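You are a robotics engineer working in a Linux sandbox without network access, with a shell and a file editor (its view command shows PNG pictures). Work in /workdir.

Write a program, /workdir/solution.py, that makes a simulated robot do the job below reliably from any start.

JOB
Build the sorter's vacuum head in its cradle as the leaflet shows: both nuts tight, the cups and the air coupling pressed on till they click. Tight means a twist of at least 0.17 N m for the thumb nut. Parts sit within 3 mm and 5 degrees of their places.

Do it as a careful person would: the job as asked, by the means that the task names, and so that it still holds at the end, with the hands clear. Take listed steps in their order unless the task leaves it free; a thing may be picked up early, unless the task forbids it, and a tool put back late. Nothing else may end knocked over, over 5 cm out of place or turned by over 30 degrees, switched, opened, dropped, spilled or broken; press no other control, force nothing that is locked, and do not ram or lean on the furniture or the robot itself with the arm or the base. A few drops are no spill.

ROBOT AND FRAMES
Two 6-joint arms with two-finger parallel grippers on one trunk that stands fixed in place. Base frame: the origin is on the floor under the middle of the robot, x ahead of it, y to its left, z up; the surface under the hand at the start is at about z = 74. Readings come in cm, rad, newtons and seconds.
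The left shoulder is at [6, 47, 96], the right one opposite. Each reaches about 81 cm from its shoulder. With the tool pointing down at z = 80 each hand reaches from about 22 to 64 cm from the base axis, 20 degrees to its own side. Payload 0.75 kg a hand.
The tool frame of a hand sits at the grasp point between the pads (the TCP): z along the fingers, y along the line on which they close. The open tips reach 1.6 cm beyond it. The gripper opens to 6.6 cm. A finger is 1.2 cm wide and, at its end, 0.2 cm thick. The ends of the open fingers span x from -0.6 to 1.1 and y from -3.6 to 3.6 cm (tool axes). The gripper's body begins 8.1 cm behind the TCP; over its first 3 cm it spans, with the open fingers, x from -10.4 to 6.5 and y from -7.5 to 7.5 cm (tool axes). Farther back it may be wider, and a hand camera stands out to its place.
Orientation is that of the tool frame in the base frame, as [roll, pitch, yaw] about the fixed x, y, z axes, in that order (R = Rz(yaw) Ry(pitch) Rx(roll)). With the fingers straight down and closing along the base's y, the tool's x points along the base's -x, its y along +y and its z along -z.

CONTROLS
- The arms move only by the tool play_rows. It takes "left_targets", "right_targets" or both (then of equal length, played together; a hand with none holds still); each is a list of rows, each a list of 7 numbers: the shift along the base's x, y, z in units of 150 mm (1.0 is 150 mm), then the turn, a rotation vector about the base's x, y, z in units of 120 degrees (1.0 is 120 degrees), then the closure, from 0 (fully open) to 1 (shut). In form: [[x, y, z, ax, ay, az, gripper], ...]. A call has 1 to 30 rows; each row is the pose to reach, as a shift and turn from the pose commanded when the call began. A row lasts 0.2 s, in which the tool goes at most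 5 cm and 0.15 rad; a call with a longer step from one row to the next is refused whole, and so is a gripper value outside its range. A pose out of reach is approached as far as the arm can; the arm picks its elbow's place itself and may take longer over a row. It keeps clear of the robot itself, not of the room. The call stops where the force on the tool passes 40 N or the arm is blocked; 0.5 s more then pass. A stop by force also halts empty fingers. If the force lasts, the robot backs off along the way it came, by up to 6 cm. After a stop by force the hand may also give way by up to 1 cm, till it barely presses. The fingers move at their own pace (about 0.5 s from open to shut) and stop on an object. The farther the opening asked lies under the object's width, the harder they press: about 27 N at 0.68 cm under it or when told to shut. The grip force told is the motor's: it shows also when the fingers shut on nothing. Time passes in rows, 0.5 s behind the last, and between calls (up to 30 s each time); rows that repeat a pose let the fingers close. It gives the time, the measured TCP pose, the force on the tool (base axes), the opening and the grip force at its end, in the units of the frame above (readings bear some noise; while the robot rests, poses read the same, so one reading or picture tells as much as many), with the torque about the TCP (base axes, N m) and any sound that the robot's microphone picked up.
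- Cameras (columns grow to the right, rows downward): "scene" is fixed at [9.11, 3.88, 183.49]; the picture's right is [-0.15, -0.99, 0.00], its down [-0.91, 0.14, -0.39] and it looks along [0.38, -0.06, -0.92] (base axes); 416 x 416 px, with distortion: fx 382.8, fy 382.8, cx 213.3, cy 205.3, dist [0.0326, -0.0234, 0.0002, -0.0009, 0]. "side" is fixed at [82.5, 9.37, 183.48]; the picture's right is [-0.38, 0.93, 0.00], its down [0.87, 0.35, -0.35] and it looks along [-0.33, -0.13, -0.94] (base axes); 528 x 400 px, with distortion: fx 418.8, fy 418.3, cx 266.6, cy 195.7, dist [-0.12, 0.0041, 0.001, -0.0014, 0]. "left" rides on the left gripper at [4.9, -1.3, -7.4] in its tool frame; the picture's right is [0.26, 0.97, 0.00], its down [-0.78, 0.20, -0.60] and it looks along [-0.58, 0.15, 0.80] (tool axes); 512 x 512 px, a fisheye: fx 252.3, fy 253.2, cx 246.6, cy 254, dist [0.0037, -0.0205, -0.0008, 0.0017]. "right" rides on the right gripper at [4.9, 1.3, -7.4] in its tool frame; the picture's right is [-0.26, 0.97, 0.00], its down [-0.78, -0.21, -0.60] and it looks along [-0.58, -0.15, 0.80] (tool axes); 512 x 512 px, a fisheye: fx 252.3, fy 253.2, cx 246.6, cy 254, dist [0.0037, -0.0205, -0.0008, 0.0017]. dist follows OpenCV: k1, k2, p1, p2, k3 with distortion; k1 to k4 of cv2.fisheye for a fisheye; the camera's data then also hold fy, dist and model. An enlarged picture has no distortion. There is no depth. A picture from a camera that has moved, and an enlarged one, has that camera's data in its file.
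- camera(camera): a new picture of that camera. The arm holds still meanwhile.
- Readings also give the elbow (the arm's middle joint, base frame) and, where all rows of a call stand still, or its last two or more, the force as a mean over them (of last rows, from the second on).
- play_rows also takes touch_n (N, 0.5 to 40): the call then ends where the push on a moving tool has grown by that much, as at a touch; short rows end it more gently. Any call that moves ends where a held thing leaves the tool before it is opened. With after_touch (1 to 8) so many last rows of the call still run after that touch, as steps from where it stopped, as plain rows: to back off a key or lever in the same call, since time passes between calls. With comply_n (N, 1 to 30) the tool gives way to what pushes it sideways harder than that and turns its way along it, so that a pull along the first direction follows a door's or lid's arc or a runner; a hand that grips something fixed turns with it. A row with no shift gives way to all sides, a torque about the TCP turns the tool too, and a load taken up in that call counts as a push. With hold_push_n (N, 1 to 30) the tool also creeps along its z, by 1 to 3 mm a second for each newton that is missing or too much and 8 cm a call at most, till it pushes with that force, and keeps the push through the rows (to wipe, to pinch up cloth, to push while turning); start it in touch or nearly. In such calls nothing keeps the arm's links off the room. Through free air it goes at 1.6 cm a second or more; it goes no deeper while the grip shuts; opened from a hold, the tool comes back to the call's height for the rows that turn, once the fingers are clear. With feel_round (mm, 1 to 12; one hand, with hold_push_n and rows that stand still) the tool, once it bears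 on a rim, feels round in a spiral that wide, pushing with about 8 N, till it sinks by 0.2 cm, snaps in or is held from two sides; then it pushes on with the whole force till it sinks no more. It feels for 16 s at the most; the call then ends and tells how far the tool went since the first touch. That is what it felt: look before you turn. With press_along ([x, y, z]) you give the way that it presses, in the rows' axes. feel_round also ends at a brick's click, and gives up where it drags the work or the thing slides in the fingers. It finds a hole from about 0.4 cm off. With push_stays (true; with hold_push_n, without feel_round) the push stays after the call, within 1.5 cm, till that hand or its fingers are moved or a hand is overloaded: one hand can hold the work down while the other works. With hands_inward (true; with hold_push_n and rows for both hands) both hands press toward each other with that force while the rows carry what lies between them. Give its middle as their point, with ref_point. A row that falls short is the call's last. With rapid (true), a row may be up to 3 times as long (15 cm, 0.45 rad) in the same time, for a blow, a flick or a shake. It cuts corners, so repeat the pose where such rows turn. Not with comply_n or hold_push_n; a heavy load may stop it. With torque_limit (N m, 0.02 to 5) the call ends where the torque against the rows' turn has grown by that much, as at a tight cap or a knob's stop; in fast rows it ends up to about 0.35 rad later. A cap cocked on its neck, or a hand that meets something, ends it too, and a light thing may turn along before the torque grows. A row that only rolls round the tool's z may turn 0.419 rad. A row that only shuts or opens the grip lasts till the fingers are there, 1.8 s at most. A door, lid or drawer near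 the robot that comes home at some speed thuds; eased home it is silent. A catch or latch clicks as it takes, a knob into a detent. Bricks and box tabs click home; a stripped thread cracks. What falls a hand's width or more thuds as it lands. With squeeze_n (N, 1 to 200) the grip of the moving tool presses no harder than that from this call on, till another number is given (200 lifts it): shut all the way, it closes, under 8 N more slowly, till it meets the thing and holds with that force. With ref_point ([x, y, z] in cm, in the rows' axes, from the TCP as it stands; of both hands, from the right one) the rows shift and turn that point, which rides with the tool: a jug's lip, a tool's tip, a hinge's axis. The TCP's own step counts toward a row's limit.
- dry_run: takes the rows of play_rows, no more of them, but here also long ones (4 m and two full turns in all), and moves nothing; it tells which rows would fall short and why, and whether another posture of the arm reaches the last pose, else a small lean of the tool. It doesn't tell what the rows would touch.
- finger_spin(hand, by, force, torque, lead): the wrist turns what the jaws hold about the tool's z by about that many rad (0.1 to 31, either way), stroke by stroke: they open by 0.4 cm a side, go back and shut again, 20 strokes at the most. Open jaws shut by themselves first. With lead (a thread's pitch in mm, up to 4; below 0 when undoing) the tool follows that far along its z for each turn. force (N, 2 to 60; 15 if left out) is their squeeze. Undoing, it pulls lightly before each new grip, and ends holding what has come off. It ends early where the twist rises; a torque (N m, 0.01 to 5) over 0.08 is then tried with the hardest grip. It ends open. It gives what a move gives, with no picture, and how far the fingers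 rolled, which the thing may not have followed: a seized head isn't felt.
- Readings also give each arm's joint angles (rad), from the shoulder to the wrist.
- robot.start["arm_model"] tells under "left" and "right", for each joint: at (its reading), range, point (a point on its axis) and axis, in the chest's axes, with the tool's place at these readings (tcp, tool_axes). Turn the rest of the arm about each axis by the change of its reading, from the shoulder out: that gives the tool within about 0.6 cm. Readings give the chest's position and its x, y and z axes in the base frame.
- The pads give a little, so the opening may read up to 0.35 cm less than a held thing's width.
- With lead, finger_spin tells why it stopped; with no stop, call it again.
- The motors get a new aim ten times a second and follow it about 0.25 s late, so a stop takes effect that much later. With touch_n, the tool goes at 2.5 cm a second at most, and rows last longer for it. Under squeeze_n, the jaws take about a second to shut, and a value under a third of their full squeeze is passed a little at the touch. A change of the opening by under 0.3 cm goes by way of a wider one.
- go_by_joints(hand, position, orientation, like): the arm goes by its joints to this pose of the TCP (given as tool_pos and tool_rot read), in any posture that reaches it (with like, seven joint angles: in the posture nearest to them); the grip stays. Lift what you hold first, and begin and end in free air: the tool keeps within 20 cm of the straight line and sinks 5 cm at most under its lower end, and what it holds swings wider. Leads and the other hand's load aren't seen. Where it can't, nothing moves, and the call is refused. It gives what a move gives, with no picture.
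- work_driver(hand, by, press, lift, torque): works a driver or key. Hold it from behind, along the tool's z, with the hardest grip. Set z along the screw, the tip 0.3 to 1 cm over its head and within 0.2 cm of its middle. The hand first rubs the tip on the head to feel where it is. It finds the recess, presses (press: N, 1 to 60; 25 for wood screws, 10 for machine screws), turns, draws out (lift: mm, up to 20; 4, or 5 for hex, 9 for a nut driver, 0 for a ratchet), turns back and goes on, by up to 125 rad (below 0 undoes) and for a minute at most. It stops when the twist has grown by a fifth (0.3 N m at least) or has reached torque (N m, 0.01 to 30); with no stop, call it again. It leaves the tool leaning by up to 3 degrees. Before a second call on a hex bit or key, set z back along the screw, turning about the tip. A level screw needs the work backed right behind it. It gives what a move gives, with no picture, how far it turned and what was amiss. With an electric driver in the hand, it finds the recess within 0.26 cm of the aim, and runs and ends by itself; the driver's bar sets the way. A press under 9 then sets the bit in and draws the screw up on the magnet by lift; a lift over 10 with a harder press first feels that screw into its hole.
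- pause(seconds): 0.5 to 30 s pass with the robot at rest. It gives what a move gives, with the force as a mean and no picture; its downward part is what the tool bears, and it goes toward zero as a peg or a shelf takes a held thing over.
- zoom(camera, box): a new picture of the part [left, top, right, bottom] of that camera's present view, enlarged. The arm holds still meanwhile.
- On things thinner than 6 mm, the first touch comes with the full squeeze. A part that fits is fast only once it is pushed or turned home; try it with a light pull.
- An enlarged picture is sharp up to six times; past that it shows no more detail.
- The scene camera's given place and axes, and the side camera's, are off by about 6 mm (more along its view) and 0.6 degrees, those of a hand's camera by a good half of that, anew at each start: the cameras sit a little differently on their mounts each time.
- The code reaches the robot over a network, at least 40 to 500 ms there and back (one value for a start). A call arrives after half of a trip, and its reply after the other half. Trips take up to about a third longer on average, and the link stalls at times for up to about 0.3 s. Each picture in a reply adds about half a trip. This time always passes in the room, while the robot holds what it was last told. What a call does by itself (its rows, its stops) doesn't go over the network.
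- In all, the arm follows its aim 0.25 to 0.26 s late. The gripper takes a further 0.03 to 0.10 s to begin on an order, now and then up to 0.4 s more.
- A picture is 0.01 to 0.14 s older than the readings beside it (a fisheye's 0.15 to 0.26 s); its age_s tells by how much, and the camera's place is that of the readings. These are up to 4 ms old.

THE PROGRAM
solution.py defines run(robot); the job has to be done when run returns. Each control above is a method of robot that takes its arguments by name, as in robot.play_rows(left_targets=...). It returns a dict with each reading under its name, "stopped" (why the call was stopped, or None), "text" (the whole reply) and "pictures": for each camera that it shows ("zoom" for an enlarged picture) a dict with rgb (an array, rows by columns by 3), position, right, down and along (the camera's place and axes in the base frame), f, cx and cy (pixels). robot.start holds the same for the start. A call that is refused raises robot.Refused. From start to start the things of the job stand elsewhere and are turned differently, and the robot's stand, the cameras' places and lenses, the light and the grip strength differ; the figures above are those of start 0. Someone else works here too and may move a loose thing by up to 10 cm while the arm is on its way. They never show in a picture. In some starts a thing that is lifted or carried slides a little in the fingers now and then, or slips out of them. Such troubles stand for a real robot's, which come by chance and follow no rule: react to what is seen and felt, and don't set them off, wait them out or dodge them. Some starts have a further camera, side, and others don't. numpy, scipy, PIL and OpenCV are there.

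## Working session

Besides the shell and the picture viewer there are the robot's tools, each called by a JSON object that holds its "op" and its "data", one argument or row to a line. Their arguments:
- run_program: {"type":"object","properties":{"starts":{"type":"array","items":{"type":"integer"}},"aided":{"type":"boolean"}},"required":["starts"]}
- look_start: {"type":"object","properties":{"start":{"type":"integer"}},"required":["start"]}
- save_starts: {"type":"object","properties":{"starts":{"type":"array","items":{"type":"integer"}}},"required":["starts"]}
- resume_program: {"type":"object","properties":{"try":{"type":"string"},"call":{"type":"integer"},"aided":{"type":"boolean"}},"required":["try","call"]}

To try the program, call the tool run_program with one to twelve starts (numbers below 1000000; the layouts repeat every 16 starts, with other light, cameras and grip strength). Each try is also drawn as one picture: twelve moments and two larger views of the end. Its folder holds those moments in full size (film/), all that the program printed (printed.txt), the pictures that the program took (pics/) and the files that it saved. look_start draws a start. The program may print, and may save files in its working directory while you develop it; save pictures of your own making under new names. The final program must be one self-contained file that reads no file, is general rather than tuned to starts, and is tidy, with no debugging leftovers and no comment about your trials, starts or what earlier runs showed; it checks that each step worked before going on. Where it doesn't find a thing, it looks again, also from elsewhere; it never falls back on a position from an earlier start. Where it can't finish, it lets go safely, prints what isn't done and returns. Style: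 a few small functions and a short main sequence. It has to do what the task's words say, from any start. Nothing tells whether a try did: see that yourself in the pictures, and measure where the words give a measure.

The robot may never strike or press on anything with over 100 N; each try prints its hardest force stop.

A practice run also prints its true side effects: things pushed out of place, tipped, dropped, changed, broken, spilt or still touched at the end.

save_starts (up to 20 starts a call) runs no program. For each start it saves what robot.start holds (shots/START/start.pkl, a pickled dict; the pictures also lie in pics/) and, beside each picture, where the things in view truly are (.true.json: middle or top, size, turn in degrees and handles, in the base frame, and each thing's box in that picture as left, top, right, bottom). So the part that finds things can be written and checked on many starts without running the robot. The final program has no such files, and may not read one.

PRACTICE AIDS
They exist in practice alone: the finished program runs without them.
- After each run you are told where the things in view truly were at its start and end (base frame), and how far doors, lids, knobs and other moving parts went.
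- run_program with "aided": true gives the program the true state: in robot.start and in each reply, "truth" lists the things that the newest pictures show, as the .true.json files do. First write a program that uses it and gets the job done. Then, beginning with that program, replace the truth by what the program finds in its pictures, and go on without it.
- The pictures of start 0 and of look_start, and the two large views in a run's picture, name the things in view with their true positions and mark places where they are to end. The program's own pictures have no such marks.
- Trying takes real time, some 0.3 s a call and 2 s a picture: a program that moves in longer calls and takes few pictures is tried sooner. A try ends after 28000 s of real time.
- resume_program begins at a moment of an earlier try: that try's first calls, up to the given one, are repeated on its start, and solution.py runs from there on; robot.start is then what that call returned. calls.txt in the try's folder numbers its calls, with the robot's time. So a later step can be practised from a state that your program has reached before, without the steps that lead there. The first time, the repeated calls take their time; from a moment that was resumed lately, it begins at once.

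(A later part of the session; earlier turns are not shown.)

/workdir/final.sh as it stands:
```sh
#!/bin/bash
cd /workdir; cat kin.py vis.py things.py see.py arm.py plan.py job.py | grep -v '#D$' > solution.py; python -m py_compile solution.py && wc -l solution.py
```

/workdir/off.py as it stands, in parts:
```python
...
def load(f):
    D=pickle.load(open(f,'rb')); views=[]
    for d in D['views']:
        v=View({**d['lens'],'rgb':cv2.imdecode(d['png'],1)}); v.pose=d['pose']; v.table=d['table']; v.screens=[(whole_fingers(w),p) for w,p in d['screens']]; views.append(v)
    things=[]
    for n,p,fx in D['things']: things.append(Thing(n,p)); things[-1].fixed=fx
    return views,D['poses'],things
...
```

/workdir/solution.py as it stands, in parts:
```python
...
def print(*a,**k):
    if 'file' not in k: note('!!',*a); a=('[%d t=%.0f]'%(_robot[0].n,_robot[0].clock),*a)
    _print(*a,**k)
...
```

```bash
cd /workdir && sed -n 1,300p job.py
```

```text
# ---------------------------------------------------------------- handling a part

# rise: how far above its seat a part first meets it; push: in newtons; clicks: whether it snaps home;
# enough: from how far above its goal it drops home when let go; slack: how far above its seat it may be seen then.
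Fit = collections.namedtuple('Fit', 'rise push clicks enough slack')
FITS = {'block': Fit(1.0, 8, False, 0.75, 0.22), 'coupling': Fit(1.2, 12, True, 0, 0.22),
        'stem': Fit(1.8, 7, False, 1.2, 0.5), 'keeper': Fit(4.0, 6, False, 2.8, 0.3),
        'nut': Fit(1.1, 6, False, 0.5, 1.05), 'cup': Fit(1.2, 14, True, 0, 0.22)}
THREAD = 0.6


def likely_poses(view, part, others):
    """How a part may rest, each pose with a bonus: as it was known, and the ways that suit its silhouette."""
    if not part.round:
        return [(0.06, part.pose), (0, raised(part.pose, TABLE - part.at[2]))]
    guesses, fits = [], spot(view, part.name, others, part.middle, 2.5, 0.08)
    for score, pose in fits:
        if score > max(0.2, fits[0][0] - 0.4) and all(pose[:3, 2] @ other[:3, 2] < 0.6 for _, other in guesses):
            guesses.append((0.4 * (score - fits[0][0]), pose))
    return [(0.06, part.pose), *guesses[:4]]


def inspect(arm, part, things):
    """Measure how a loose part rests, from close by."""
    others, view = without(things, part), arm.look(carry(part.pose, part.points) if part.round else None, 55)
    away, results = rz(np.arctan2(*(part.at - view.pose[:3, 3])[1::-1])), []
    for bonus, guess in likely_poses(view, part, others):
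        up = guess[2, :3] ** 2
        for x, y in ((0, 0), (-0.4, 0), (0.4, 0), (0, -0.5), (0, 0.5), (0, -1), (0, 1)):
            fix = locate([view], part.solids, frame(away @ [x, y, 0]) @ guess, [*(0.7 - 0.6 * up), *(0.015 + 0.1 * up)], others, 0.8)
            lies_in_something = up[2] < 0.5 and clearance(carry(fix.pose, part.points), others) < -0.4
            off_the_table = part.round * max(abs(fix.pose - guess)[2, 3] - 0.35, 0)
            results.append((fix.share + bonus - 0.3 * lies_in_something - off_the_table, fix.pose))
            if fix.share > 0.9:
                break
    if part.name == 'block' and max(share for share, _ in results) < 0.88:
        results += find_tumbled(view, part, others)
    share, pose = max(results, key=lambda result: result[0])
    note('inspect', part.name, show(wgap(part.pose, pose)), ' '.join('%.2f%s' % (s, 'LU^'[[0, -1, 1].index(round(p[2, 2]))]) for s, p in sorted(results, key=lambda r: -r[0])[:5])); snap([view], [(part.solids, pose)], 'inspect')  #D
    if share < 0.5:
        raise Trouble(f'the {part.name} is not where it was')
    part.pose = pose


def lift(arm, height):
    """Raise the held part. A block too far out is first eased over the cradle's fences by the elbow, and drawn nearer."""
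    start, excess, q = arm.goal, overreach(arm, arm.goal), ik(arm.hand, arm.goal)
    if arm.cargo.name == 'block' and excess:
        level = TABLE + 4.8 - start[2, 3]
        for outward, up in ((-3 * np.cos(q[1] + q[2]), 3), (-0.5, level), (-1 - excess, level)):
            arm.slide(frame(rz(q[0]) @ [outward, -1.5 * SIDE[arm.hand], up]) @ start, stride=1.0)
            say(arm, 'haul', arm.goal)  #D
    arm.slide(raised(arm.goal, height))


def take(arm, part, stance, grasp):
    """Grip a part and lift it."""
    pose = stance @ grasp
    pose = raised(pose, max(0, TABLE + 0.05 - carry(pose, hand_points(0))[:, 2].min()))
    arm.grip(part.span + 1.4, squeeze_n=200)
    arm.slide(frame(HOVER * (UP if part.round else stance[:3, 2])) @ pose)
    arm.lower(pose)
    say(arm, 'down', pose)  #D
    arm.grip(0)
    say(arm, 'shut', pose)  #D
    if not 0.55 * part.width < arm.width < part.span + 0.3:
        raise Trouble(f'the fingers missed the {part.name}')
    arm.cargo, arm.held = part, inv(arm.pose) @ stance
    arm.held[1, 3] = 0
    lift(arm, HOVER + 1)
    arm.weigh()


def check_grip(arm):
    if arm.width < 0.4 * arm.cargo.width:
        raise Trouble(f'the {arm.cargo.name} slipped out of the fingers')


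def bring(arm, pose, things):
    arm.travel(pose @ inv(arm.held), without(things, arm.cargo))
    check_grip(arm)


def let_go(arm):
    arm.cargo, arm.load[:] = None, 0
    arm.relax()
    arm.grip(min(arm.width + 1, 6.6), squeeze_n=200)
    arm.slide(raised(arm.goal, HOVER))
    arm.grip(6.6)


def put_down(arm, pose, things):
    bring(arm, raised(pose, HOVER), things)
    arm.lower(raised(pose, -0.1) @ inv(arm.held))
    say(arm, 'put', pose @ inv(arm.held))  #D
    let_go(arm)


def lay_aside(arm, things):
    """Put the held part down on a free stretch of the table."""
    part, others = arm.cargo, without(things, arm.cargo)
    options = [hold for pose in rests(part, others) for hold in holds([arm], part, pose, others, 1, [inv(arm.held)]).values()]
    if options:
        lift(arm, 3)
        put_down(arm, min(options, key=lambda hold: hold.cost).stance, things)


# ---------------------------------------------------------------- the block after a fall

def rolled(pose, angle, pivot=(0, 0, 1.3)):
    """The block's pose, turned about its length so that the lug rises."""
    return pose @ frame(pivot, turn([angle, 0, 0])) @ frame(np.negative(pivot))


def find_tumbled(view, block, things):
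    """Fit a block that may lie askew, on top of something or on its back."""
    along = frame([*block.at[:2], TABLE + 0.2], rz(np.arctan2(block.pose[1, 0], block.pose[0, 0])))
    ways = itertools.product((0, np.pi), (0, -0.4, 0.5, 1.1, 1.57), np.arange(-2, 3) * 0.9, (0, 1.3, 2.6))
    guesses = [rolled(along @ frame(R=rz(end)) @ frame((0, side, up)), roll) for end, roll, side, up in ways]
    for reach in (1.2, 0.8):
        fixes = [locate([view], BLOCK, guess, [1, 0.8, 0.8, 0.2, 0.1, 0.1], things, reach, 0.25) for guess in guesses]
        guesses = [fix.pose for fix in sorted(fixes, key=lambda fix: -fix.share)[:12]]
    return [(fix.share, fix.pose) for fix in fixes if fix.share > 0.7]


def graspable(arm, block, things):
    """The nearest pose to the block's at which it can be gripped; the fingers right it as they close."""
    changes = sorted(itertools.product(np.arange(16) * 0.05, (0, 0.5, 2.6)), key=lambda change: 4 * change[0] + change[1])
    poses = (raised(rolled(block.pose, angle), up) for angle, up in changes)
    return next((pose for pose in poses if holds([arm], block, pose, without(things, block), 1.4)), block.pose)


def tip_upright(arm, block):
    """Push a block that lies on its back over by its lug."""
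    arm.grip(0)
    for height, beside in ((9, 4.8), (5, 4.8), (5, -1.5), (11, -1.5)):
        arm.slide(frame(carry(block.pose, (0, height, beside)), arm.goal[:3, :3]))
    arm.grip(6.6)
    block.pose = rolled(block.pose, -np.pi / 2, (0, -1.8, 0))


# ---------------------------------------------------------------- fitting a part, under the eyes of both hands

def watch(arm, seat, things, beside=()):
    """Bring a hand to where its camera sees a seat from the side, clear of the poses that the other hand will take."""
    for towards in heading(arm.hand, seat[:3, 3]) - SIDE[arm.hand] * np.array([0, 20, 35]):
        pose = frame(seat[:3, 3] + rz(np.radians(towards)) @ [-17, 0, 10.5], lean(towards, 20))
        if all(cdist(carry(pose, hand_points(6.6)), carry(other, hand_points(3))).min() > 4 for other in beside):
            break
    arm.travel(pose, things)


def stereo(arms, part, seat, things):
    """Both hands' pictures of a part and its seat, their places corrected by what is built so far."""
    built = [thing for thing in things if thing.fixed and thing.name in FITS and thing is not part] or things[:1]
    solids = [Placed(solid, inv(seat) @ thing.pose) for thing in built for solid in thing.solids]
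    around = np.vstack([carry(part.pose, part.points), carry(seat, list(itertools.product((-2, 2), (-2, 2), (-2, 2))))])
    views = [arm.look(around if part.round else None, 15) for arm in arms]
    for view, other in zip(views, arms[::-1]):
        view.screens.append((whole_fingers(other.width), other.pose))
        seen = locate([view], solids, seat, [0.15] * 3 + [0.002] * 3, [part], 0.5, 0.12)
        note('   base %.2f' % seen.share, show(wgap(seat, seen.pose)))  #D
        if seen.share > 0.4:
            view.move(seat @ inv(seen.pose))
    _built[:] = solids, seat  #D
    return views, built


def best_fix(views, part, guesses, spread, things, reach):
    fix = max((locate(views, part.solids, guess, spread, things, reach) for guess in guesses), key=lambda fix: fix.share)
    snap(views, [(part.solids, fix.pose), tuple(_built)], 'measure')  #D
    return fix


def holding(arm, pose):
    """The tool pose that brings the held part to a pose, set as straight as the arm's reach allows."""
    swing = rotvec(arm.goal[:3, :3] @ (pose @ inv(arm.held))[:3, :3].T)
    for share in np.linspace(0, 1, 11):
        goal = frame(pose[:3, 3], turn(share * swing) @ pose[:3, :3]) @ inv(arm.held)
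        if arm.reaches(goal) and arm.reaches(raised(goal, -1.5)):
            break
    if share * norm(swing) > 0.15:
        raise Trouble(f'the {arm.cargo.name} has turned in the fingers')
    return goal


def line_up(arms, pose, seat, things):
    """Hold a part at a pose, and measure how it sits in the fingers until that is settled."""
    arm, part = arms[0], arms[0].cargo
    slip = [0.4, 0.15, 0.4, 0.03, 0.12, 0.005] if part.round else [0.5, 0.15, 0.3, 0.03, 0.1, 0.015]
    for _ in range(3):
        check_grip(arm)
        part.pose = arm.pose @ arm.held
        views, built = stereo(arms, part, seat, things)
        fix = best_fix(views, part, [part.pose], slip, built, 0.8)
        if fix.share < 0.7:
            shifts = [frame(PINCH + [x, 0, z], ry(a)) @ frame(-PINCH) for x, z in ((0, 0), (0, 0.8), (-0.8, 0), (0.8, 0))
                      for a in np.arange(-2, 3) * (0.25 if part.round else 0.1)]
            fix = best_fix(views, part, [arm.pose @ shift @ arm.held for shift in shifts], slip, built, 0.6)
        note('line_up %.2f' % fix.share, show(gap(part.pose, fix.pose)))  #D
        if fix.share < 0.4:
            raise Trouble(f'the {part.name} has shifted in the fingers')
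        change, arm.held = gap(part.pose, fix.pose), inv(arm.pose) @ fix.pose
        if norm(change[:3]) < 0.6 and norm(change[3:]) < 0.07:
            return
        arm.slide(holding(arm, pose))


def press(arm, push, feel=False):
    """Press the held part down, if asked feeling for the way in; tells whether it clicked."""
    arm.sounds = ''
    arm.ways = np.clip((ik(arm.hand, raised(arm.goal, -1)) - ik(arm.hand, arm.goal)) / 0.005, -1, 1)
    arm.turning = ik(arm.hand, arm.goal)
    if feel:
        arm.play([arm.goal] * 3, hold_push_n=push, press_along=[0, 0, -1], feel_round=3)
    else:
        arm.play([arm.goal] * int(6 + 3 * FITS[arm.cargo.name].rise), hold_push_n=push, press_along=[0, 0, -1])
    check_grip(arm)
    return 'snap' in arm.sounds or 'click' in arm.sounds


def insert(arms, seat, things):
    """Bring the held part into its seat. It comes down on a slant, so that no joint stands still in its friction,
    and a little short, since pressing makes the arm reach out."""
    arm, part = arms[0], arms[0].cargo
    rise, push, clicks, enough, _ = FITS[part.name]
    outward = rz(np.radians(heading(arm.hand, seat[:3, 3])))
    far, near, rim = (frame(outward @ [-0.1 - 0.4 * up, 0.35 * SIDE[arm.hand] * up, up + rise + 0.2]) @ seat for up in (3, 1.3, 0))
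    in_front = frame(outward @ [-11, 0, 0.5]) @ far
    if not part.round and arm.reaches(in_front @ inv(arm.held)):
        bring(arm, in_front, things)
    bring(arm, far, things)
    watch(arms[1], seat, without(things, part), [pose @ inv(arm.held) for pose in (far, seat)])
    for attempt in range(6):
        line_up(arms, far, seat, things)
        arm.slide(holding(arm, near), stride=1.0)
        arm.weigh()
        arm.slide(holding(arm, rim), stride=1.0)
        say_part(arm, 'near', arm.held, raised(seat, rise + 0.2))  #D
        clicked = press(arm, push, feel=(attempt + clicks) % 2)
        say_part(arm, 'pressed', arm.held, seat)  #D
        *aside, height = (arm.pose @ arm.held - seat)[:3, 3]
        if clicks and not clicked and height < 0.5 and norm(aside) < 0.8:
            clicked = press(arm, push + 5)
            say_part(arm, 'harder', arm.held, seat)  #D
        if clicked if clicks else height < enough:
            part.pose = seat
            return let_go(arm)
        lift(arm, rise + 3 - height)
        arm.slide(holding(arm, far))
    raise Trouble(f'the {part.name} does not go in')


def find_at_seat(arms, part, seat, things):
    """Measure a part that sits in or on its seat; tells whether it is there."""
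    part.pose = raised(seat, 0.3)
    views, built = stereo(arms, part, seat, things)
    guesses = [raised(seat, z) for z in np.arange(0, FITS[part.name].rise + 0.8, 0.5)]
    part.pose, share, _ = best_fix(views, part, guesses, [0.2, 0.2, 0.3, 0.04, 0.04, 0.005], built, 0.35)
    note('seated', part.name, '%.2f' % share, show(gap(seat, part.pose)))  #D
    return share > (0.45 if part.round else 0.7)


def sits(part, seat, slack=None):
    off = gap(seat, part.pose)
    return norm(off[:2]) < 0.3 and off[2] < (slack or FITS[part.name].slack) and norm(off[3:5]) < 0.12


# ---------------------------------------------------------------- turning a nut

def nut_hold(arm, seat, roll):
    """The tool pose that rolls about a nut's middle, as upright as the arm can be without stretching fully."""
    at = seat[:3, 3] + 1.8 * UP
    poses = [frame(at, lean(heading(arm.hand, at), tilt) @ rz(roll)) @ frame(-0.9 * UP) for tilt in range(6, 16)]
    return next((pose for pose in poses if arm.reaches(pose, 0.02) and ik(arm.hand, pose)[2] > 0.62), poses[-1])


def straddle(arm, seat, roll):
    """Open the fingers and set them round the nut anew."""
    arm.grip(3.5)
    arm.slide(raised(arm.goal, max(0, (nut_hold(arm, seat, roll) - arm.goal)[2, 3] + 2)))
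    arm.roll(roll - ik(arm.hand, arm.goal)[5])
    arm.slide(raised(nut_hold(arm, seat, roll), 2))
    arm.lower(nut_hold(arm, seat, roll))
    arm.ways[:5] = 0
    say(arm, 'straddle', arm.goal)  #D


def run_down(arm, seat):
    """Turn a nut with light strokes until the twist rises or the fingers ride off it."""
    straddle(arm, seat, -1.3)
    for stroke in range(30):
        arm.grip(0, squeeze_n=10)
        if arm.width < 1.5:
            raise Trouble('the fingers missed the nut')
        stopped = arm.roll(2.6, 0.2, torque_limit=0.22)
        say(arm, 'stroke %d twist %.2f' % (stroke, arm.twist), arm.goal, arm.last)  #D
        if stopped or arm.twist > 0.17 or arm.width < 2.15:
```

```bash
cd /workdir && sed -n 301,600p job.py; cat dbg.py
```

```text
            return
        arm.grip(3.5)
        arm.roll(-2.6)
        arm.weigh([0.5] * 5 + [0])
    raise Trouble('the nut does not run down')


def firm_up(arm, seat):
    """Twist a nut in small steps with a hard grip; gives the twists that it held out against."""
    straddle(arm, seat, -0.4)
    arm.grip(0, squeeze_n=24)
    twists = []
    while len(twists) < 14 and sum(twist > 0.42 for twist in twists) < 3 and not arm.roll(0.05) and arm.width > 2:
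        twists.append(arm.twist)
    note('firm', np.round(twists, 2))  #D
    arm.relax()
    return twists


def tighten(arm, nut, seat, things):
    """The twist asked for is 0.17 N m; friction and noise add to the readings, so these must be about twice that."""
    arm.travel(raised(nut_hold(arm, seat, -1.3), 2.5), without(things, nut))
    twists, firm = [], []
    for _ in range(8):
        if max(twists, default=0) < 0.25:
            run_down(arm, seat)
        twists = firm_up(arm, seat)
        firm += [twist for twist in twists if twist > 0.3]
        if len(firm) >= 8 or sum(twist > 0.36 for twist in firm) >= 3:
            return let_go(arm)
    raise Trouble('the nut does not get tight')


# ---------------------------------------------------------------- the work bench

TRIES = 7
LOOSE = ['keeper', 'block', 'coupling'] + 4 * ['stem'] + 4 * ['cup'] + 2 * ['nut']


class Bench:
    """The robot, and what it knows of the things in front of it."""

    def __init__(self, robot):
        self.arms, self.things = [Arm(robot, hand) for hand in SIDE], []
        self.cameras = [Camera(robot, name) for name in ('scene', 'side') if name in robot.start['pictures']]

    def named(self, name, fixed=True):
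        return [thing for thing in self.things if thing.name == name and thing.fixed == fixed]

    def clear(self, but=None):
        for arm in without(self.arms, but):
            arm.park(self.things)

    def room_sights(self):
        wide = [(camera.look(), np.array([55, 0]), 45) for camera in self.cameras]
        return wide, [(camera.look(square(near, 16), 6), np.array(near), 16)
                      for camera in self.cameras for near in itertools.product((38, 70), (-48, -16, 16, 48))]

    def hand_sights(self):
        sights = []
        for arm in self.arms:
            for x, y in ((38, 40), (62, 36), (50, 16), (36, 8)):
                near = np.array([x, y * SIDE[arm.hand], TABLE])
                arm.travel(aimed(arm, near, 26, 0, 15, 0), self.things, margin=6)
                sights.append((arm.look(), near, 20))
            arm.park(self.things)
        return sights

    def set_up(self, troubles):
        """Find the cradle, and by it correct the arms and the cameras."""
        self.clear()
        for arm in self.arms:
            find_mount(arm)
        fits = [find('cradle', [(camera.look(), np.array([55, 0]), 45)], []) for camera in self.cameras]
        cradle, score = max(fits, key=lambda fit: fit[1])
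        if score < 0.5 or troubles % 2:
            cradle, score = find('cradle', self.hand_sights(), [])
        if score < 0.4:
            raise Trouble('the cradle is not to be seen')
        cradle = Thing('cradle', calibrate(self.arms, cradle.pose))
        for camera, (seen, score) in zip(self.cameras, fits):
            camera.shift += (cradle.at - seen.at) * (score > 0.5)
        note('cradle', cradle.at, [c.shift for c in self.cameras], [np.degrees(a.offsets).round(1) for a in self.arms])  #D
        cradle.fixed, self.things = True, [cradle]
        self.survey()
        return cradle

    def survey(self, needed=None, doubt=False):
        """Find all loose parts anew; the hands look too where the room's cameras leave doubt."""
        self.clear()
        wide, near = self.room_sights()
        if not self.sort_out(wide, near, needed) or doubt:
            sights = self.hand_sights()
            self.sort_out(wide + sights, near + sights, needed)

    def sort_out(self, wide, near, needed):
        """Find the parts in the sights; tells whether the ones needed were found."""
        self.things = [thing for thing in self.things if thing.fixed]
        wanted, missing = collections.Counter(LOOSE) - collections.Counter(thing.name for thing in self.things), set()
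        self.furnish('leaflet', wide, carry(self.things[0].pose, (0, 25, 0)), 16)
        for name in wanted.elements():
            part, score = find(name, wide if KINDS[name].slant is None else near, self.things)
            note('found', name, part.at, '%.2f' % score, 'up %.1f' % part.pose[2, 2], 'yaw %.0f' % np.degrees(np.arctan2(part.pose[1, 0], part.pose[0, 0])))  #D
            if score < 0.42:
                missing.add(name)
                continue
            self.things.append(part)
            if name == 'keeper' and not self.named('stand'):
                self.things.append(Thing('stand', part.pose))
                self.things[-1].fixed = True
            if name == 'stem':
                self.furnish('rack', wide, part.at, 12)
        return needed not in missing if needed else not missing

    def furnish(self, name, wide, near, half):
        """Find something that stays where it is, unless it is known already."""
        if not self.named(name):
            thing, score = find(name, [(view, near, half) for view, _, _ in wide], self.things)
            note('furnish', name, thing.at, '%.2f' % score)  #D
            thing.fixed = True
            if score > 0.45:
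                self.things.append(thing)

    def back_off(self):
        """Put down what is held, open the hands and take them out of the way."""
        for arm in sorted(self.arms, key=lambda arm: arm.closure):
            for attempt in range(4):
                try:
                    if attempt < 2 and arm.cargo and arm.width > 0.4 * arm.cargo.width:
                        lay_aside(arm, self.things)
                    if arm.closure:
                        let_go(arm)
                    arm.park(self.things)
                    break
                except Trouble as trouble:
                    print(trouble)

    def tipped(self, seat):
        """The block's seat, tipped towards the robot as far as the left arm needs to reach it."""
        grasp = grasps(Thing('block', seat))[0]
        poses = [rolled(raised(seat, 0.45), angle, (0, -1.8, 0)) for angle in np.radians(np.arange(11))]
        return next((pose for pose in poses if self.arms[0].reaches(pose @ grasp, 0.01)), poses[-1])

    def move(self, parts, seat):
        """Take one of the parts a leg further towards its seat; gives the part, and whether it has got there."""
        goal, heavy = raised(seat, THREAD * (parts[0].name == 'nut')), parts[0].name == 'block'
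        if heavy:
            goal, parts[0].pose = self.tipped(seat), graspable(self.arms[0], parts[0], self.things)
        part, (_, arm, grasp, source, target), last = route(self.arms, parts, goal, self.things)
        note('route', part.name, part.at, arm.hand, 'tilt %.0f' % np.degrees(np.arccos(-(source @ grasp)[2, 2])), np.degrees(ik(arm.hand, source @ grasp)).round(), '->', target[:3, 3], np.degrees(ik(arm.hand, target @ grasp)).round(), last, '%.1f' % _)  #D
        self.clear(but=arm)
        arm.travel(raised(source @ grasp, HOVER + 3 * heavy), self.things)
        inspect(arm, part, self.things)
        if heavy and part.pose[2, 1] > 0.75:
            tip_upright(arm, part)
            return part, False
        if heavy:
            part.pose = graspable(self.arms[0], part, self.things)
        stance = min(stances(part, part.pose), key=lambda stance: norm(gap(source, stance)[3:]))
        off = gap(source, stance)
        if norm(off[:3]) > 1.2 or norm(off[3:]) > 0.25 or not arm.reaches(stance @ grasp):
            return part, False
        take(arm, part, stance, grasp)
        if last:
            insert([arm, *without(self.arms, arm)], target, self.things)
        else:
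            put_down(arm, target, self.things)
            part.pose = target @ inv(stance) @ part.pose
        return part, last

    def deliver(self, parts, seat):
        """Bring one of the parts to its seat."""
        for _ in range(8):
            part, there = self.move(parts, seat)
            if there and not find_at_seat(self.arms, part, seat, self.things):
                raise Trouble(f'the {part.name} is not to be seen at its place')
            if there and sits(part, seat):
                return part
            parts = [part]
        raise Trouble(f'the {part.name} does not get to its place')

    def screw_down(self, nut, seat):
        arm = min(self.arms, key=lambda arm: norm(nut.at - shoulder(arm.hand)))
        watch(without(self.arms, arm)[0], seat, self.things)
        tighten(arm, nut, seat, self.things)
        if not (find_at_seat(self.arms, nut, seat, self.things) and sits(nut, seat, 0.22)):
            raise Trouble('the nut is not down on the keeper')

    def recover(self, name, seat, doubt):
        """Look where things are after a trouble; gives the part that is at the seat, if there is one."""
        part = Thing(name, seat)
        for arm in self.arms:
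            watch(arm, seat, self.things)
        if not find_at_seat(self.arms, part, seat, self.things) or name == 'block' and not sits(part, seat):
            return self.survey(name, doubt)
        part.fixed = True
        self.things.append(part)
        self.survey()
        part.fixed = False
        return part

    def mount(self, troubles, name, seat):
        part = troubles and self.recover(name, seat, doubt=troubles > 1)
        if not self.named(name, fixed=False):
            raise Trouble(f'no {name} is to be seen')
        if not part or FITS[name].clicks or not sits(part, seat):
            part = self.deliver([part] if part else self.named(name, fixed=False), seat)
        if name == 'nut':
            self.screw_down(part, seat)
        part.pose, part.fixed = part.pose if name == 'block' else seat, True
        return part

    def persist(self, step, *arguments):
        """Do a step, backing off and beginning anew after a trouble; the step is told how many there were."""
        for troubles in range(TRIES):
            try:
                return step(troubles, *arguments)
            except Trouble as trouble:
                if troubles == TRIES - 1:
                    raise
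                print(f'{trouble}; trying again')
                self.back_off()

    def fit(self, name, base, at):
        """Bring a part of this name to its seat on a base, and see that it is there."""
        return self.persist(self.mount, name, base.pose @ frame(at))


def build(bench):
    cradle = bench.persist(bench.set_up)
    checkpoint(bench, 'setup')  #D
    block = bench.fit('block', cradle, (0, 0, PLATE))
    checkpoint(bench, 'block')  #D
    bench.fit('coupling', block, (0, PORT, 1.45))
    checkpoint(bench, 'coupling')  #D
    for x in HOLES:
        bench.fit('stem', block, (x, 0, 0.8))
        checkpoint(bench, 'stem')  #D
    bench.fit('keeper', block, (0, 0, BLOCK_TOP))
    checkpoint(bench, 'keeper')  #D
    for x in STUDS:
        bench.fit('nut', block, (x, 0, KEEPER_TOP))
        checkpoint(bench, 'nut')  #D
    for x in HOLES:
        bench.fit('cup', block, (x, 0, 5.4))
        checkpoint(bench, 'cup')  #D


def run(robot):
    robot = Timed(robot)  #D
    bench = Bench(robot)
    try:
        build(bench)
        print('The vacuum head is built.')
    except Trouble as trouble:
        print(f'The vacuum head is not finished: {trouble}.')
    except Enough: pass  #D
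    except Exception: import traceback; note(traceback.format_exc()); print('CRASH')  #D
    finally: finish(robot)  #D
    bench.back_off()


import pickle, time, os, copy
from PIL import Image
np.set_printoptions(precision=2,suppress=True,linewidth=170)
_built=[None,None]; _n=[0]; _log=open('log.txt','w'); _robot=[None]
def note(*a): print('%4d %4.0f'%(_robot[0].n,_robot[0].clock),*a,file=_log,flush=True)
_print=print
def print(*a,**k):
    if 'file' not in k: note('!!',*a); a=('[%d t=%.0f]'%(_robot[0].n,_robot[0].clock),*a)
    _print(*a,**k)
def snap(views,items,name):
    ims=[]
    for view in views:
        im=view.lens['rgb'].copy()
        for k,(solids,pose) in enumerate(items):
            rows=visible_edges(view,solids,pose,0.1 if view.focal[0]>500 else 0.3,[type('T',(),dict(solids=s,pose=p)) for s,p in items if s is not solids])
            uv=view.pixels(carry(pose,rows[:,:3]))
            for u,v in uv[view.shows(uv)]: im[int(round(v)),int(round(u))]=[(255,0,255),(0,255,255),(255,255,0),(255,128,0)][k%4]
        ims.append(cv2.resize(im,(512,512)))
    _n[0]+=1; f='o%04d_%s'%(_robot[0].n,name); Image.fromarray(np.hstack(ims)).save(f+'.jpg',quality=88)
    if KEEP: pickle.dump(dict(views=[dict(lens={k:v for k,v in view.lens.items() if k!='rgb'},png=cv2.imencode('.jpg',view.lens['rgb'],[1,96])[1],pose=view.pose,table=view.table,screens=[(2*s[0].pieces[0][:,1].min()+0.16,p) for s,p in view.screens]) for view in views],poses=[p for _,p in items],things=[(t.name,t.pose,t.fixed) for t in _bench[0].things]),open(f+'.pkl','wb'))
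def show(x): return '[%s | %s]'%(' '.join('%.2f'%v for v in x[:3]),' '.join('%.1f'%v for v in np.degrees(x[3:])))
def wgap(A,B): return np.r_[B[:3,3]-A[:3,3],rotvec(B[:3,:3]@A[:3,:3].T)]
def say(arm,tag,goal=None,reply=None):
    r=arm.reading; h=arm.hand
    note(tag,h[0],arm.pose[:3,3] if goal is None else show(wgap(goal,arm.pose)),'F',np.round(r[h+'_wrist_force']).astype(int),'w',r[h+'_width'],extra(reply or r))
def say_part(arm,tag,held,goal):
    g=wgap(goal,arm.pose@held); H=rz(-np.radians(heading(arm.hand,goal[:3,3]))); note(tag,arm.hand[0],show(np.r_[H@g[:3],H@g[3:]]),'F',np.round(H@arm.force).astype(int),'w',arm.width,extra(arm.last))
def extra(r):
    return ' / '.join(l for l in r['text'].split('\n') if not l.startswith(('clock','left_','right_','chest','left joints','right joints','stops so far','head pan'))).replace('; the commanded pose is now the measured one','').replace('the right tool went since the first touch','went').replace('the left tool went since the first touch','went').replace('it sank and bears again, or is held from two sides','SANK').replace(' hand)',')')
class Timed:
    def __init__(s,r): s.r=r; s.t={}; s.start=r.start; s.Refused=r.Refused; s.n=0; s.log=[]; s.clock=0; _robot[0]=s
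    def __getattr__(s,k):
        f=getattr(s.r,k)
        def g(**kw):
            t=time.time(); out=f(**kw); a=s.t.setdefault(k,[0,0]); a[0]+=1; a[1]+=time.time()-t; s.n+=1; s.clock=out.get('clock',s.clock)
            if 'heard' in out: note('heard',out['heard'])
            s.log.append((s.n,k,kw,{a:b for a,b in out.items() if a not in('pictures','truth')})); return out
        return g
class Enough(Exception): pass
_bench=[None]; _init=Bench.__init__
def _init2(s,robot): _bench[0]=s; _init(s,robot)
Bench.__init__=_init2
_look=Arm.look
def _look2(s,*a,**k):
    v=_look(s,*a,**k); v.width=s.width; return v
Arm.look=_look2
def state_of(bench):
    def cam(c): return dict(name=c.name,lens={**c.lens.lens,'rgb':c.lens.lens['rgb'].shape},pose=c.lens.pose,shift=c.shift,table=c.table)
    arms=[{**{k:v for k,v in a.__dict__.items() if k not in('robot','camera','last')},'camera':cam(a.camera),'reading':{k:v for k,v in a.reading.items() if k not in('pictures','truth')}} for a in bench.arms]
    return dict(arms=arms,cameras=[cam(c) for c in bench.cameras],things=[(t.name,t.pose,t.fixed) for t in bench.things])
def checkpoint(bench,name):
    n=_robot[0].n; pickle.dump(state_of(bench),open('state%04d.pkl'%n,'wb')); note('== done',name,'real %.0f'%(time.time()-_t0))
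    if name==STOP: raise Enough()
def restore(robot,path):
    S=pickle.load(open(path,'rb')); robot.n=int(path[-8:-4]); b=Bench.__new__(Bench); _bench[0]=b
    def cam(d):
        c=Camera.__new__(Camera); c.__dict__.update(d); c.robot=robot; c.lens=View({**d['lens'],'rgb':np.zeros(d['lens']['rgb'],np.uint8)}); c.lens.pose=d['pose']; return c
    b.cameras=[cam(d) for d in S['cameras']]; b.arms=[]; b.things=[]
    for d in S['arms']:
        a=Arm.__new__(Arm); a.__dict__.update(d); a.robot=robot; a.camera=cam(d['camera']); b.arms.append(a)
    for name,pose,fixed in S['things']: b.things.append(Thing(name,pose)); b.things[-1].fixed=fixed
    return b
def finish(robot): pickle.dump(robot.log,open('calls.pkl','wb')); note('times',{k:(v[0],round(v[1])) for k,v in robot.t.items()},'real %.0f'%(time.time()-_t0),'cpu %.0f'%time.process_time())
_t0=time.time(); KEEP=True; STOP=None
import glob
def _init3(s,robot):
    if robot.start['clock']<1: return _init2(s,robot)
    def far(k):
        R=max((a['reading'] for a in pickle.load(open(k,'rb'))['arms']),key=lambda r:r['clock'])
        return sum(norm(np.array(R[h+'_tool_pos'])-robot.start[h+'_tool_pos']) for h in SIDE)
    key=min(glob.glob(RESUME),key=far); b=restore(robot,key); s.__dict__.update(b.__dict__); _bench[0]=s; note('resumed',key,far(key))
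    s.set_up=lambda troubles: s.things[0]
Bench.__init__=_init3
_fit=Bench.fit
def _fit2(s,name,base,at):
    for t in s.named(name):
        if norm(t.at-carry(base.pose,at))<1: return t
    return _fit(s,name,base,at)
Bench.fit=_fit2
RESUME='/workdir/runs/034_start12/state*.pkl'
```

```bash
cd /workdir && ./final.sh && awk 'length>120 {n++} END {print n" lines over 120"}' solution.py; python -m pyflakes solution.py 2>&1 | head; python - <<'E'
import pickle,glob,numpy as np
for f in sorted(glob.glob('shots/*/start.pkl'),key=lambda s:int(s.split('/')[1])):
    s=pickle.load(open(f,'rb')); print(f.split('/')[1], s['chest position'], s['chest axes'][0], list(s['pictures']))
E
grep -h "!!" runs/04[14]_start*/log.txt | sed 's/^ *[0-9]* *[0-9]* //' | sort | uniq -c
```

```text
1491 solution.py
21 lines over 120
python3.13: No module named pyflakes
0 [-0.0, -0.01, 95.99] [1.0, -0.0004, 0.0] ['scene', 'right', 'left', 'side']
1 [0.01, 0.0, 96.01] [1.0, -0.0004, 0.0] ['scene', 'right', 'left', 'side']
2 [0.01, -0.01, 96.0] [1.0, 0.0, 0.0] ['scene', 'right', 'left', 'side']
3 [-0.01, -0.01, 95.99] [1.0, 0.0, 0.0] ['scene', 'right', 'left', 'side']
4 [0.0, -0.0, 96.0] [1.0, -0.0004, 0.0] ['scene', 'right', 'left', 'side']
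5 [0.0, 0.01, 96.0] [1.0, -0.0004, 0.0] ['scene', 'right', 'left', 'side']
6 [0.02, -0.0, 96.01] [1.0, 0.0, 0.0] ['scene', 'right', 'left', 'side']
7 [-0.01, 0.01, 96.02] [1.0, -0.0004, 0.0] ['scene', 'right', 'left', 'side']
8 [-0.01, -0.01, 96.0] [1.0, -0.0004, 0.0] ['scene', 'right', 'left', 'side']
9 [0.01, 0.01, 95.97] [1.0, -0.0004, 0.0] ['scene', 'right', 'left', 'side']
10 [-0.0, -0.0, 96.0] [1.0, -0.0004, 0.0] ['scene', 'right', 'left', 'side']
11 [-0.0, -0.01, 96.0] [1.0, -0.0004, 0.0] ['scene', 'right', 'left', 'side']
12 [-0.0, 0.0, 96.0] [1.0, -0.0004, 0.0] ['scene', 'right', 'left', 'side']
13 [-0.02, -0.02, 96.0] [1.0, 0.0, 0.0] ['scene', 'right', 'left', 'side']
14 [0.01, -0.01, 96.01] [1.0, -0.0004, 0.0] ['scene', 'right', 'left', 'side']
15 [-0.01, -0.0, 96.01] [1.0, -0.0004, 0.0] ['scene', 'right', 'left', 'side']
16 [-0.0, -0.02, 96.0] [1.0, -0.0004, 0.0] ['scene', 'right', 'left', 'side']
17 [-0.01, -0.01, 95.99] [1.0, -0.0004, 0.0] ['scene', 'right', 'left', 'side']
18 [-0.01, 0.01, 96.01] [1.0, -0.0004, 0.0] ['scene', 'right', 'left', 'side']
19 [0.01, -0.0, 96.0] [1.0, -0.0004, 0.0] ['scene', 'right', 'left', 'side']
20 [0.0, 0.02, 96.0] [1.0, -0.0004, 0.0] ['scene', 'right', 'left', 'side']
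21 [0.01, -0.01, 95.99] [1.0, 0.0, 0.0] ['scene', 'right', 'left', 'side']
22 [-0.0, 0.0, 95.99] [1.0, 0.0, 0.0] ['scene', 'right', 'left', 'side']
23 [0.01, 0.02, 96.0] [1.0, -0.0004, 0.0] ['scene', 'right', 'left', 'side']
24 [0.01, 0.01, 96.0] [1.0, 0.0, 0.0] ['scene', 'right', 'left', 'side']
25 [0.01, 0.01, 95.99] [1.0, -0.0004, 0.0] ['scene', 'right', 'left', 'side']
26 [-0.01, 0.01, 96.0] [1.0, 0.0, 0.0] ['scene', 'right', 'left', 'side']
27 [-0.02, -0.01, 96.0] [1.0, -0.0004, 0.0] ['scene', 'right', 'left', 'side']
28 [0.02, 0.02, 96.01] [1.0, 0.0, 0.0] ['scene', 'right', 'left', 'side']
29 [-0.02, -0.01, 95.98] [1.0, 0.0, 0.0] ['scene', 'right', 'left', 'side']
30 [-0.01, -0.0, 96.0] [1.0, -0.0004, 0.0] ['scene', 'right', 'left', 'side']
31 [-0.01, 0.01, 95.99] [1.0, -0.0004, 0.0] ['scene', 'right', 'left', 'side']
45 [-0.01, 0.0, 96.02] [1.0, 0.0, 0.0] ['scene', 'right', 'left', 'side']
61 [-0.0, 0.0, 96.0] [1.0, 0.0, 0.0] ['scene', 'right', 'left', 'side']
77 [0.01, 0.0, 96.01] [1.0, -0.0004, 0.0] ['scene', 'right', 'left', 'side']
93 [-0.0, 0.02, 95.99] [1.0, -0.0004, 0.0] ['scene', 'right', 'left', 'side']
     24 !! The vacuum head is built.
      2 !! the cup is not where it was; trying again
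      1 !! the fingers missed the keeper; trying again
      1 !! the left arm did not get there: stopped in row 1 (left hand): the held thing left the tool; the commanded pose is now the measured one; trying again
      1 !! the left arm did not get there: stopped in row 9 (left hand): the held thing left the tool; the commanded pose is now the measured one; trying again
      1 !! the right arm did not get there: stopped in row 2 (right hand): the held thing left the tool; the commanded pose is now the measured one; trying again
      1 !! the right arm did not get there: stopped in row 3 (right hand): the force on the tool passed its limit at 40 N (the readings are from after the stop); the commanded pose is now the measured one; trying again
      5 !! the stem is not where it was; trying again
```

```bash
cd /workdir && grep -h " route " runs/04[14]_start*/log.txt runs/036_start*/log.txt runs/04[56]_start*/log.txt | python -c "
import sys,re,numpy as np
R={'left':[],'right':[]}
for l in sys.stdin:
    h='left' if ' left ' in l else 'right'
    m=re.findall(r'\[([^\]]*)\]',l)
    for k in (1,3):
        q=np.array(m[k].split(),float); R[h].append(q)
for h in R:
    a=np.array(R[h]); print(h,len(a),a.min(0),a.max(0)); print(np.sort(a[:,0]*(-1 if h=='left' else 1))[-25:])
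"; grep -l "robot's body" runs/*/log.txt runs/*/printed.txt 2>/dev/null | head -20; grep -B6 -A3 "robot's body" runs/046_start4/log.txt | cut -c1-260
```

```text
left 444 [ -67.   22.   37.  -97.   20. -149.] [ 14.  69. 145. 109.  96. 136.]
[57. 57. 57. 57. 57. 57. 57. 57. 57. 57. 58. 58. 59. 59. 59. 60. 60. 61.
 61. 61. 61. 62. 62. 62. 67.]
right 784 [  -9.   23.   35.  -70.   14. -156.] [ 72.  67. 123.  65. 105. 162.]
[55. 55. 55. 55. 55. 55. 55. 55. 55. 55. 55. 55. 55. 55. 55. 55. 55. 56.
 56. 56. 57. 57. 58. 61. 72.]
```

```bash
cd /workdir && grep -n -B4 -A6 '!!' runs/046_start4/log.txt | cut -c1-250 | head -80; grep -n "body" runs/046_start4/*.txt | cut -c1-400 | head
```

```text
41-  77  143 down r [-0.10 -0.05 -0.13 | -0.1 0.3 -0.1] F [0 0 2] w 2.2 
42-  78  144 shut r [-0.07 -0.02 -0.15 | 0.2 -0.0 -0.3] F [3 1 5] w 0.66 
43-  79  146 DROP stem 0.59 [ 61.99 -14.53  84.62]
44-  81  149 heard thud
45:  82  150 !! dropped on purpose; trying again
46-  92  173    base 0.95 [-0.08 -0.10 0.08 | 0.1 -0.1 -0.0]
47-  92  173    base 0.99 [0.04 -0.14 0.05 | -0.0 -0.1 -0.1]
48-  92  173 seated stem 0.17 [-0.05 -0.10 0.09 | -6.2 3.8 0.0]
49- 112  185 found keeper [63.5 33.5 75.6] 0.92 up 1.0 yaw 90
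50- 112  185 found coupling [ 56.2 -30.7  74. ] 0.70 up 1.0 yaw 0
51- 112  185 found stem [ 66.89 -14.7   74.69] 0.84 up -0.1 yaw -120
--
60- 119  211 down r [-0.02 -0.01 0.05 | -0.0 0.0 0.0] F [-10  -6   4] w 6.61 
61- 120  212 shut r [0.07 0.06 0.07 | 0.1 -0.2 0.0] F [-10  -7   4] w 0.88 
62- 125  223 put r [0.04 0.09 -0.13 | 0.4 -0.1 -0.0] F [-6 -7  4] w 0.88 
63- 129  228 route stem [38.4  -0.36 74.69] right tilt 38 [ 72.  54.  74. -47.  56. -71.] -> [57.04 -2.05 75.98] [ 53.  62.  53. -65.  46.  93.] True 3.1
64: 131  234 !! the right arm did not get there: out of reach; trying again
65- 137  254    base 0.96 [-0.06 -0.09 0.06 | 0.1 -0.1 -0.0]
66- 137  254    base 0.98 [0.05 -0.12 0.06 | -0.0 -0.1 -0.1]
67- 137  254 seated stem 0.14 [-0.00 0.00 1.74 | 0.8 0.9 0.0]
68- 157  266 found keeper [63.5 33.5 75.6] 0.93 up 1.0 yaw 90
69- 157  266 found coupling [ 56.2 -30.7  74. ] 0.70 up 1.0 yaw 0
70- 157  266 found stem [38.4  -0.91 74.69] 0.58 up -0.1 yaw -30
```

```bash
cd /workdir && awk 'length>120 {print FILENAME":"FNR": "length}' kin.py vis.py things.py see.py arm.py plan.py; grep -v '#D$' job.py | awk 'length>120 {print FNR": "length}'; cat drop3.py one.py sub.py
```

```text
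vis.py:210: 132
vis.py:214: 121
things.py:58: 127
things.py:107: 128
see.py:70: 131
see.py:73: 136
see.py:96: 134
arm.py:25: 122
arm.py:105: 133
arm.py:107: 123
arm.py:206: 137
arm.py:222: 131
plan.py:47: 127
plan.py:110: 122
32: 133
47: 122
99: 126
125: 122
165: 121
191: 121
221: 131

# debug: a part is let fall in mid-motion
_dropped=set(); _rng=[None]; _bring=bring; _at=[None]
def bring(arm,pose,things):
    if _rng[0] is None: _rng[0]=np.random.default_rng(int(abs(_robot[0].start['pictures']['scene']['position'][0])*1000)+SEED)
    name=arm.cargo.name
    if name in WHICH and name not in _dropped and (pose[0,3]>52 or _rng[0].uniform()<0.3):
        _dropped.add(name); _at[0]=_rng[0].uniform(*SPAN)
    _bring(arm,pose,things)
_follow=Arm.follow
def _follow2(s,path,stride):
    if _at[0] is None: return _follow(s,path,stride)
    rows=spaced(path,stride,0.1); n=max(int(_at[0]*len(rows)),1); note('DROP',s.cargo.name,'%.2f'%_at[0],(rows[n-1]@s.held)[:3,3]); _at[0]=None
    rows=rows[:n+2]
    if len(rows)>8: s.play(rows[:-8]); rows=rows[-8:]
    r=s.robot
    class Opener:
        Refused=r.Refused
        def __getattr__(_,k): return getattr(r,k)
        def play_rows(_,**kw):
            for row in kw[s.hand+'_targets'][-2:]: row[6]=max(0,1-(s.width+1)/6.6)
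            return r.play_rows(**kw)
    s.robot=Opener(); s.play(rows); s.robot=r; s.grip(0); raise Trouble('dropped on purpose')
Arm.follow=_follow2
SEED=0; TRIES=5; WHICH=('block',); SPAN=(0.1,1)

# debug: the block, then one stem that is let fall
def build(bench):
    cradle = bench.persist(bench.set_up); checkpoint(bench,'setup')
    block = bench.fit('block', cradle, (0, 0, PLATE)); checkpoint(bench,'block')
    bench.fit('stem', block, (HOLES[_rng[0].integers(4)], 0, 0.8)); checkpoint(bench,'stem')
_follow3=Arm.follow
def _follow4(s,path,stride):
    if _at[0] is not None:
        for t in _bench[0].named('stem',False): t.fixed=t is not s.cargo
    return _follow3(s,path,stride)
Arm.follow=_follow4
WHICH=('stem',); SPAN=(0,0.8); TRIES=4; SEED=2
def sub(f, *pairs):
    f='/workdir/'+f; s=open(f).read()
    for a,b in pairs:
        assert s.count(a)==1,(f,a,s.count(a))
        s=s.replace(a,b)
    open(f,'w').write(s)
```

```bash
cd /workdir && for f in runs/04[14]_start*/log.txt; do grep -H -B2 "not where it was" $f | cut -c1-230; done
```

```text
runs/041_start34/log.txt- 517  975 route cup [ 40.41 -10.27  73.95] left tilt 30 [-59.  60.  53.  -1.  36.   2.] -> [57.04  6.75 80.54] [-38.  49.  61.  -2.  40.   3.] True 2.0
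runs/041_start34/log.txt- 519  977 inspect cup [-0.13 0.30 -0.01 | -0.0 -0.0 0.0] 0.06^ 0.06^ 0.06^
runs/041_start34/log.txt: 519  977 !! the cup is not where it was; trying again
runs/041_start35/log.txt-  95  156 route stem [ 63.6 -37.5  74.4] right tilt 50 [  -6.   59.   59.   55.   70. -111.] -> [57.21  6.53 75.97] [ 45.  66.  43.  10.  22. -12.] True 3.1
runs/041_start35/log.txt-  98  168 inspect stem [-0.49 0.75 0.01 | 0.4 0.8 -0.0] 0.37^ 0.28^ 0.26^
runs/041_start35/log.txt:  98  168 !! the stem is not where it was; trying again
--
runs/041_start35/log.txt- 125  198 route stem [ 64.  -37.5  74.4] right tilt 50 [  -6.   60.   57.   54.   70. -110.] -> [57.21  6.53 75.97] [ 45.  66.  43.  10.  22. -12.] True 3.1
runs/041_start35/log.txt- 127  209 inspect stem [-0.08 0.45 0.02 | -0.2 -0.4 -0.0] 0.27^ 0.26^ 0.25^
runs/041_start35/log.txt: 127  209 !! the stem is not where it was; trying again
runs/041_start36/log.txt- 537  950 route cup [ 44.  -40.3  74. ] right tilt 40 [ 7. 54. 72.  5. 95.  6.] -> [56.98  2.38 80.54] [ 40.  60.  45.  20.  39. 149.] True 2.6
runs/041_start36/log.txt- 541  962 inspect cup [-0.04 0.04 0.00 | -0.0 -0.0 -0.0] 0.06^ 0.06^ 0.06^
runs/041_start36/log.txt: 541  962 !! the cup is not where it was; trying again
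runs/041_start39/log.txt- 182  350 route stem [ 70.24 -30.37  74.69] right tilt 13 [14. 64. 44.  0. 60. -1.] -> [ 38.37 -30.34  74.69] [ 35.  35. 102. -10.  53. 147.] False 5.8
runs/041_start39/log.txt- 185  364 inspect stem [-6.21 -1.34 0.01 | 0.2 -0.2 167.8] 0.23L 0.23L 0.16L 0.12L 0.12L
runs/041_start39/log.txt: 185  364 !! the stem is not where it was; trying again
--
runs/041_start39/log.txt- 213  398 route stem [ 70.24 -30.37  74.69] right tilt 13 [14. 64. 44.  0. 60. -1.] -> [ 38.37 -30.34  74.69] [ 35.  35. 102. -10.  53. 147.] False 5.8
runs/041_start39/log.txt- 216  418 inspect stem [-6.21 -1.43 0.01 | 0.2 -0.0 165.9] 0.23L 0.22L 0.13L 0.11L 0.10L
runs/041_start39/log.txt: 216  418 !! the stem is not where it was; trying again
--
runs/041_start39/log.txt- 244  451 route stem [ 70.24 -30.37  74.69] right tilt 13 [14. 64. 44.  0. 60. -1.] -> [ 38.37 -30.34  74.69] [ 35.  35. 102. -10.  53. 147.] False 5.8
runs/041_start39/log.txt- 247  472 inspect stem [-6.40 -1.38 -0.01 | 0.3 -0.1 166.3] 0.24L 0.24L 0.12L 0.12L 0.11L
runs/041_start39/log.txt: 247  472 !! the stem is not where it was; trying again
```

```bash
cd /workdir && ls runs/044_start40 | head -30; cat runs/044_start40/printed.txt; ls runs/044_start40/film; ls runs | tail -30; df -h /workdir | tail -1
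```

```text
calls.pkl
calls.txt
film
film.png
log.txt
o0048_inspect.jpg
o0048_inspect.pkl
o0058_measure.jpg
o0058_measure.pkl
o0068_measure.jpg
o0068_measure.pkl
o0072_inspect.jpg
o0072_inspect.pkl
o0083_measure.jpg
o0083_measure.pkl
o0093_measure.jpg
o0093_measure.pkl
o0096_inspect.jpg
o0096_inspect.pkl
o0106_measure.jpg
o0106_measure.pkl
o0116_measure.jpg
o0116_measure.pkl
o0119_inspect.jpg
o0119_inspect.pkl
o0129_measure.jpg
o0129_measure.pkl
o0139_measure.jpg
o0139_measure.pkl
o0142_inspect.jpg
[579 t=994] The vacuum head is built.
00_0s.png
01_38s.png
02_79s.png
03_122s.png
04_178s.png
05_253s.png
06_320s.png
07_444s.png
08_610s.png
09_754s.png
10_881s.png
11_1008s.png
044_start46
044_start47
044_start48
044_start49
044_start50
044_start51
045_start0
045_start10
045_start11
045_start12
045_start14
045_start15
045_start2
045_start4
045_start5
045_start6
045_start8
045_start9
046_start0
046_start10
046_start11
046_start12
046_start14
046_start15
046_start2
046_start4
046_start5
046_start6
046_start8
046_start9
/dev/vda        252G  7.9G   74G  10% /
```

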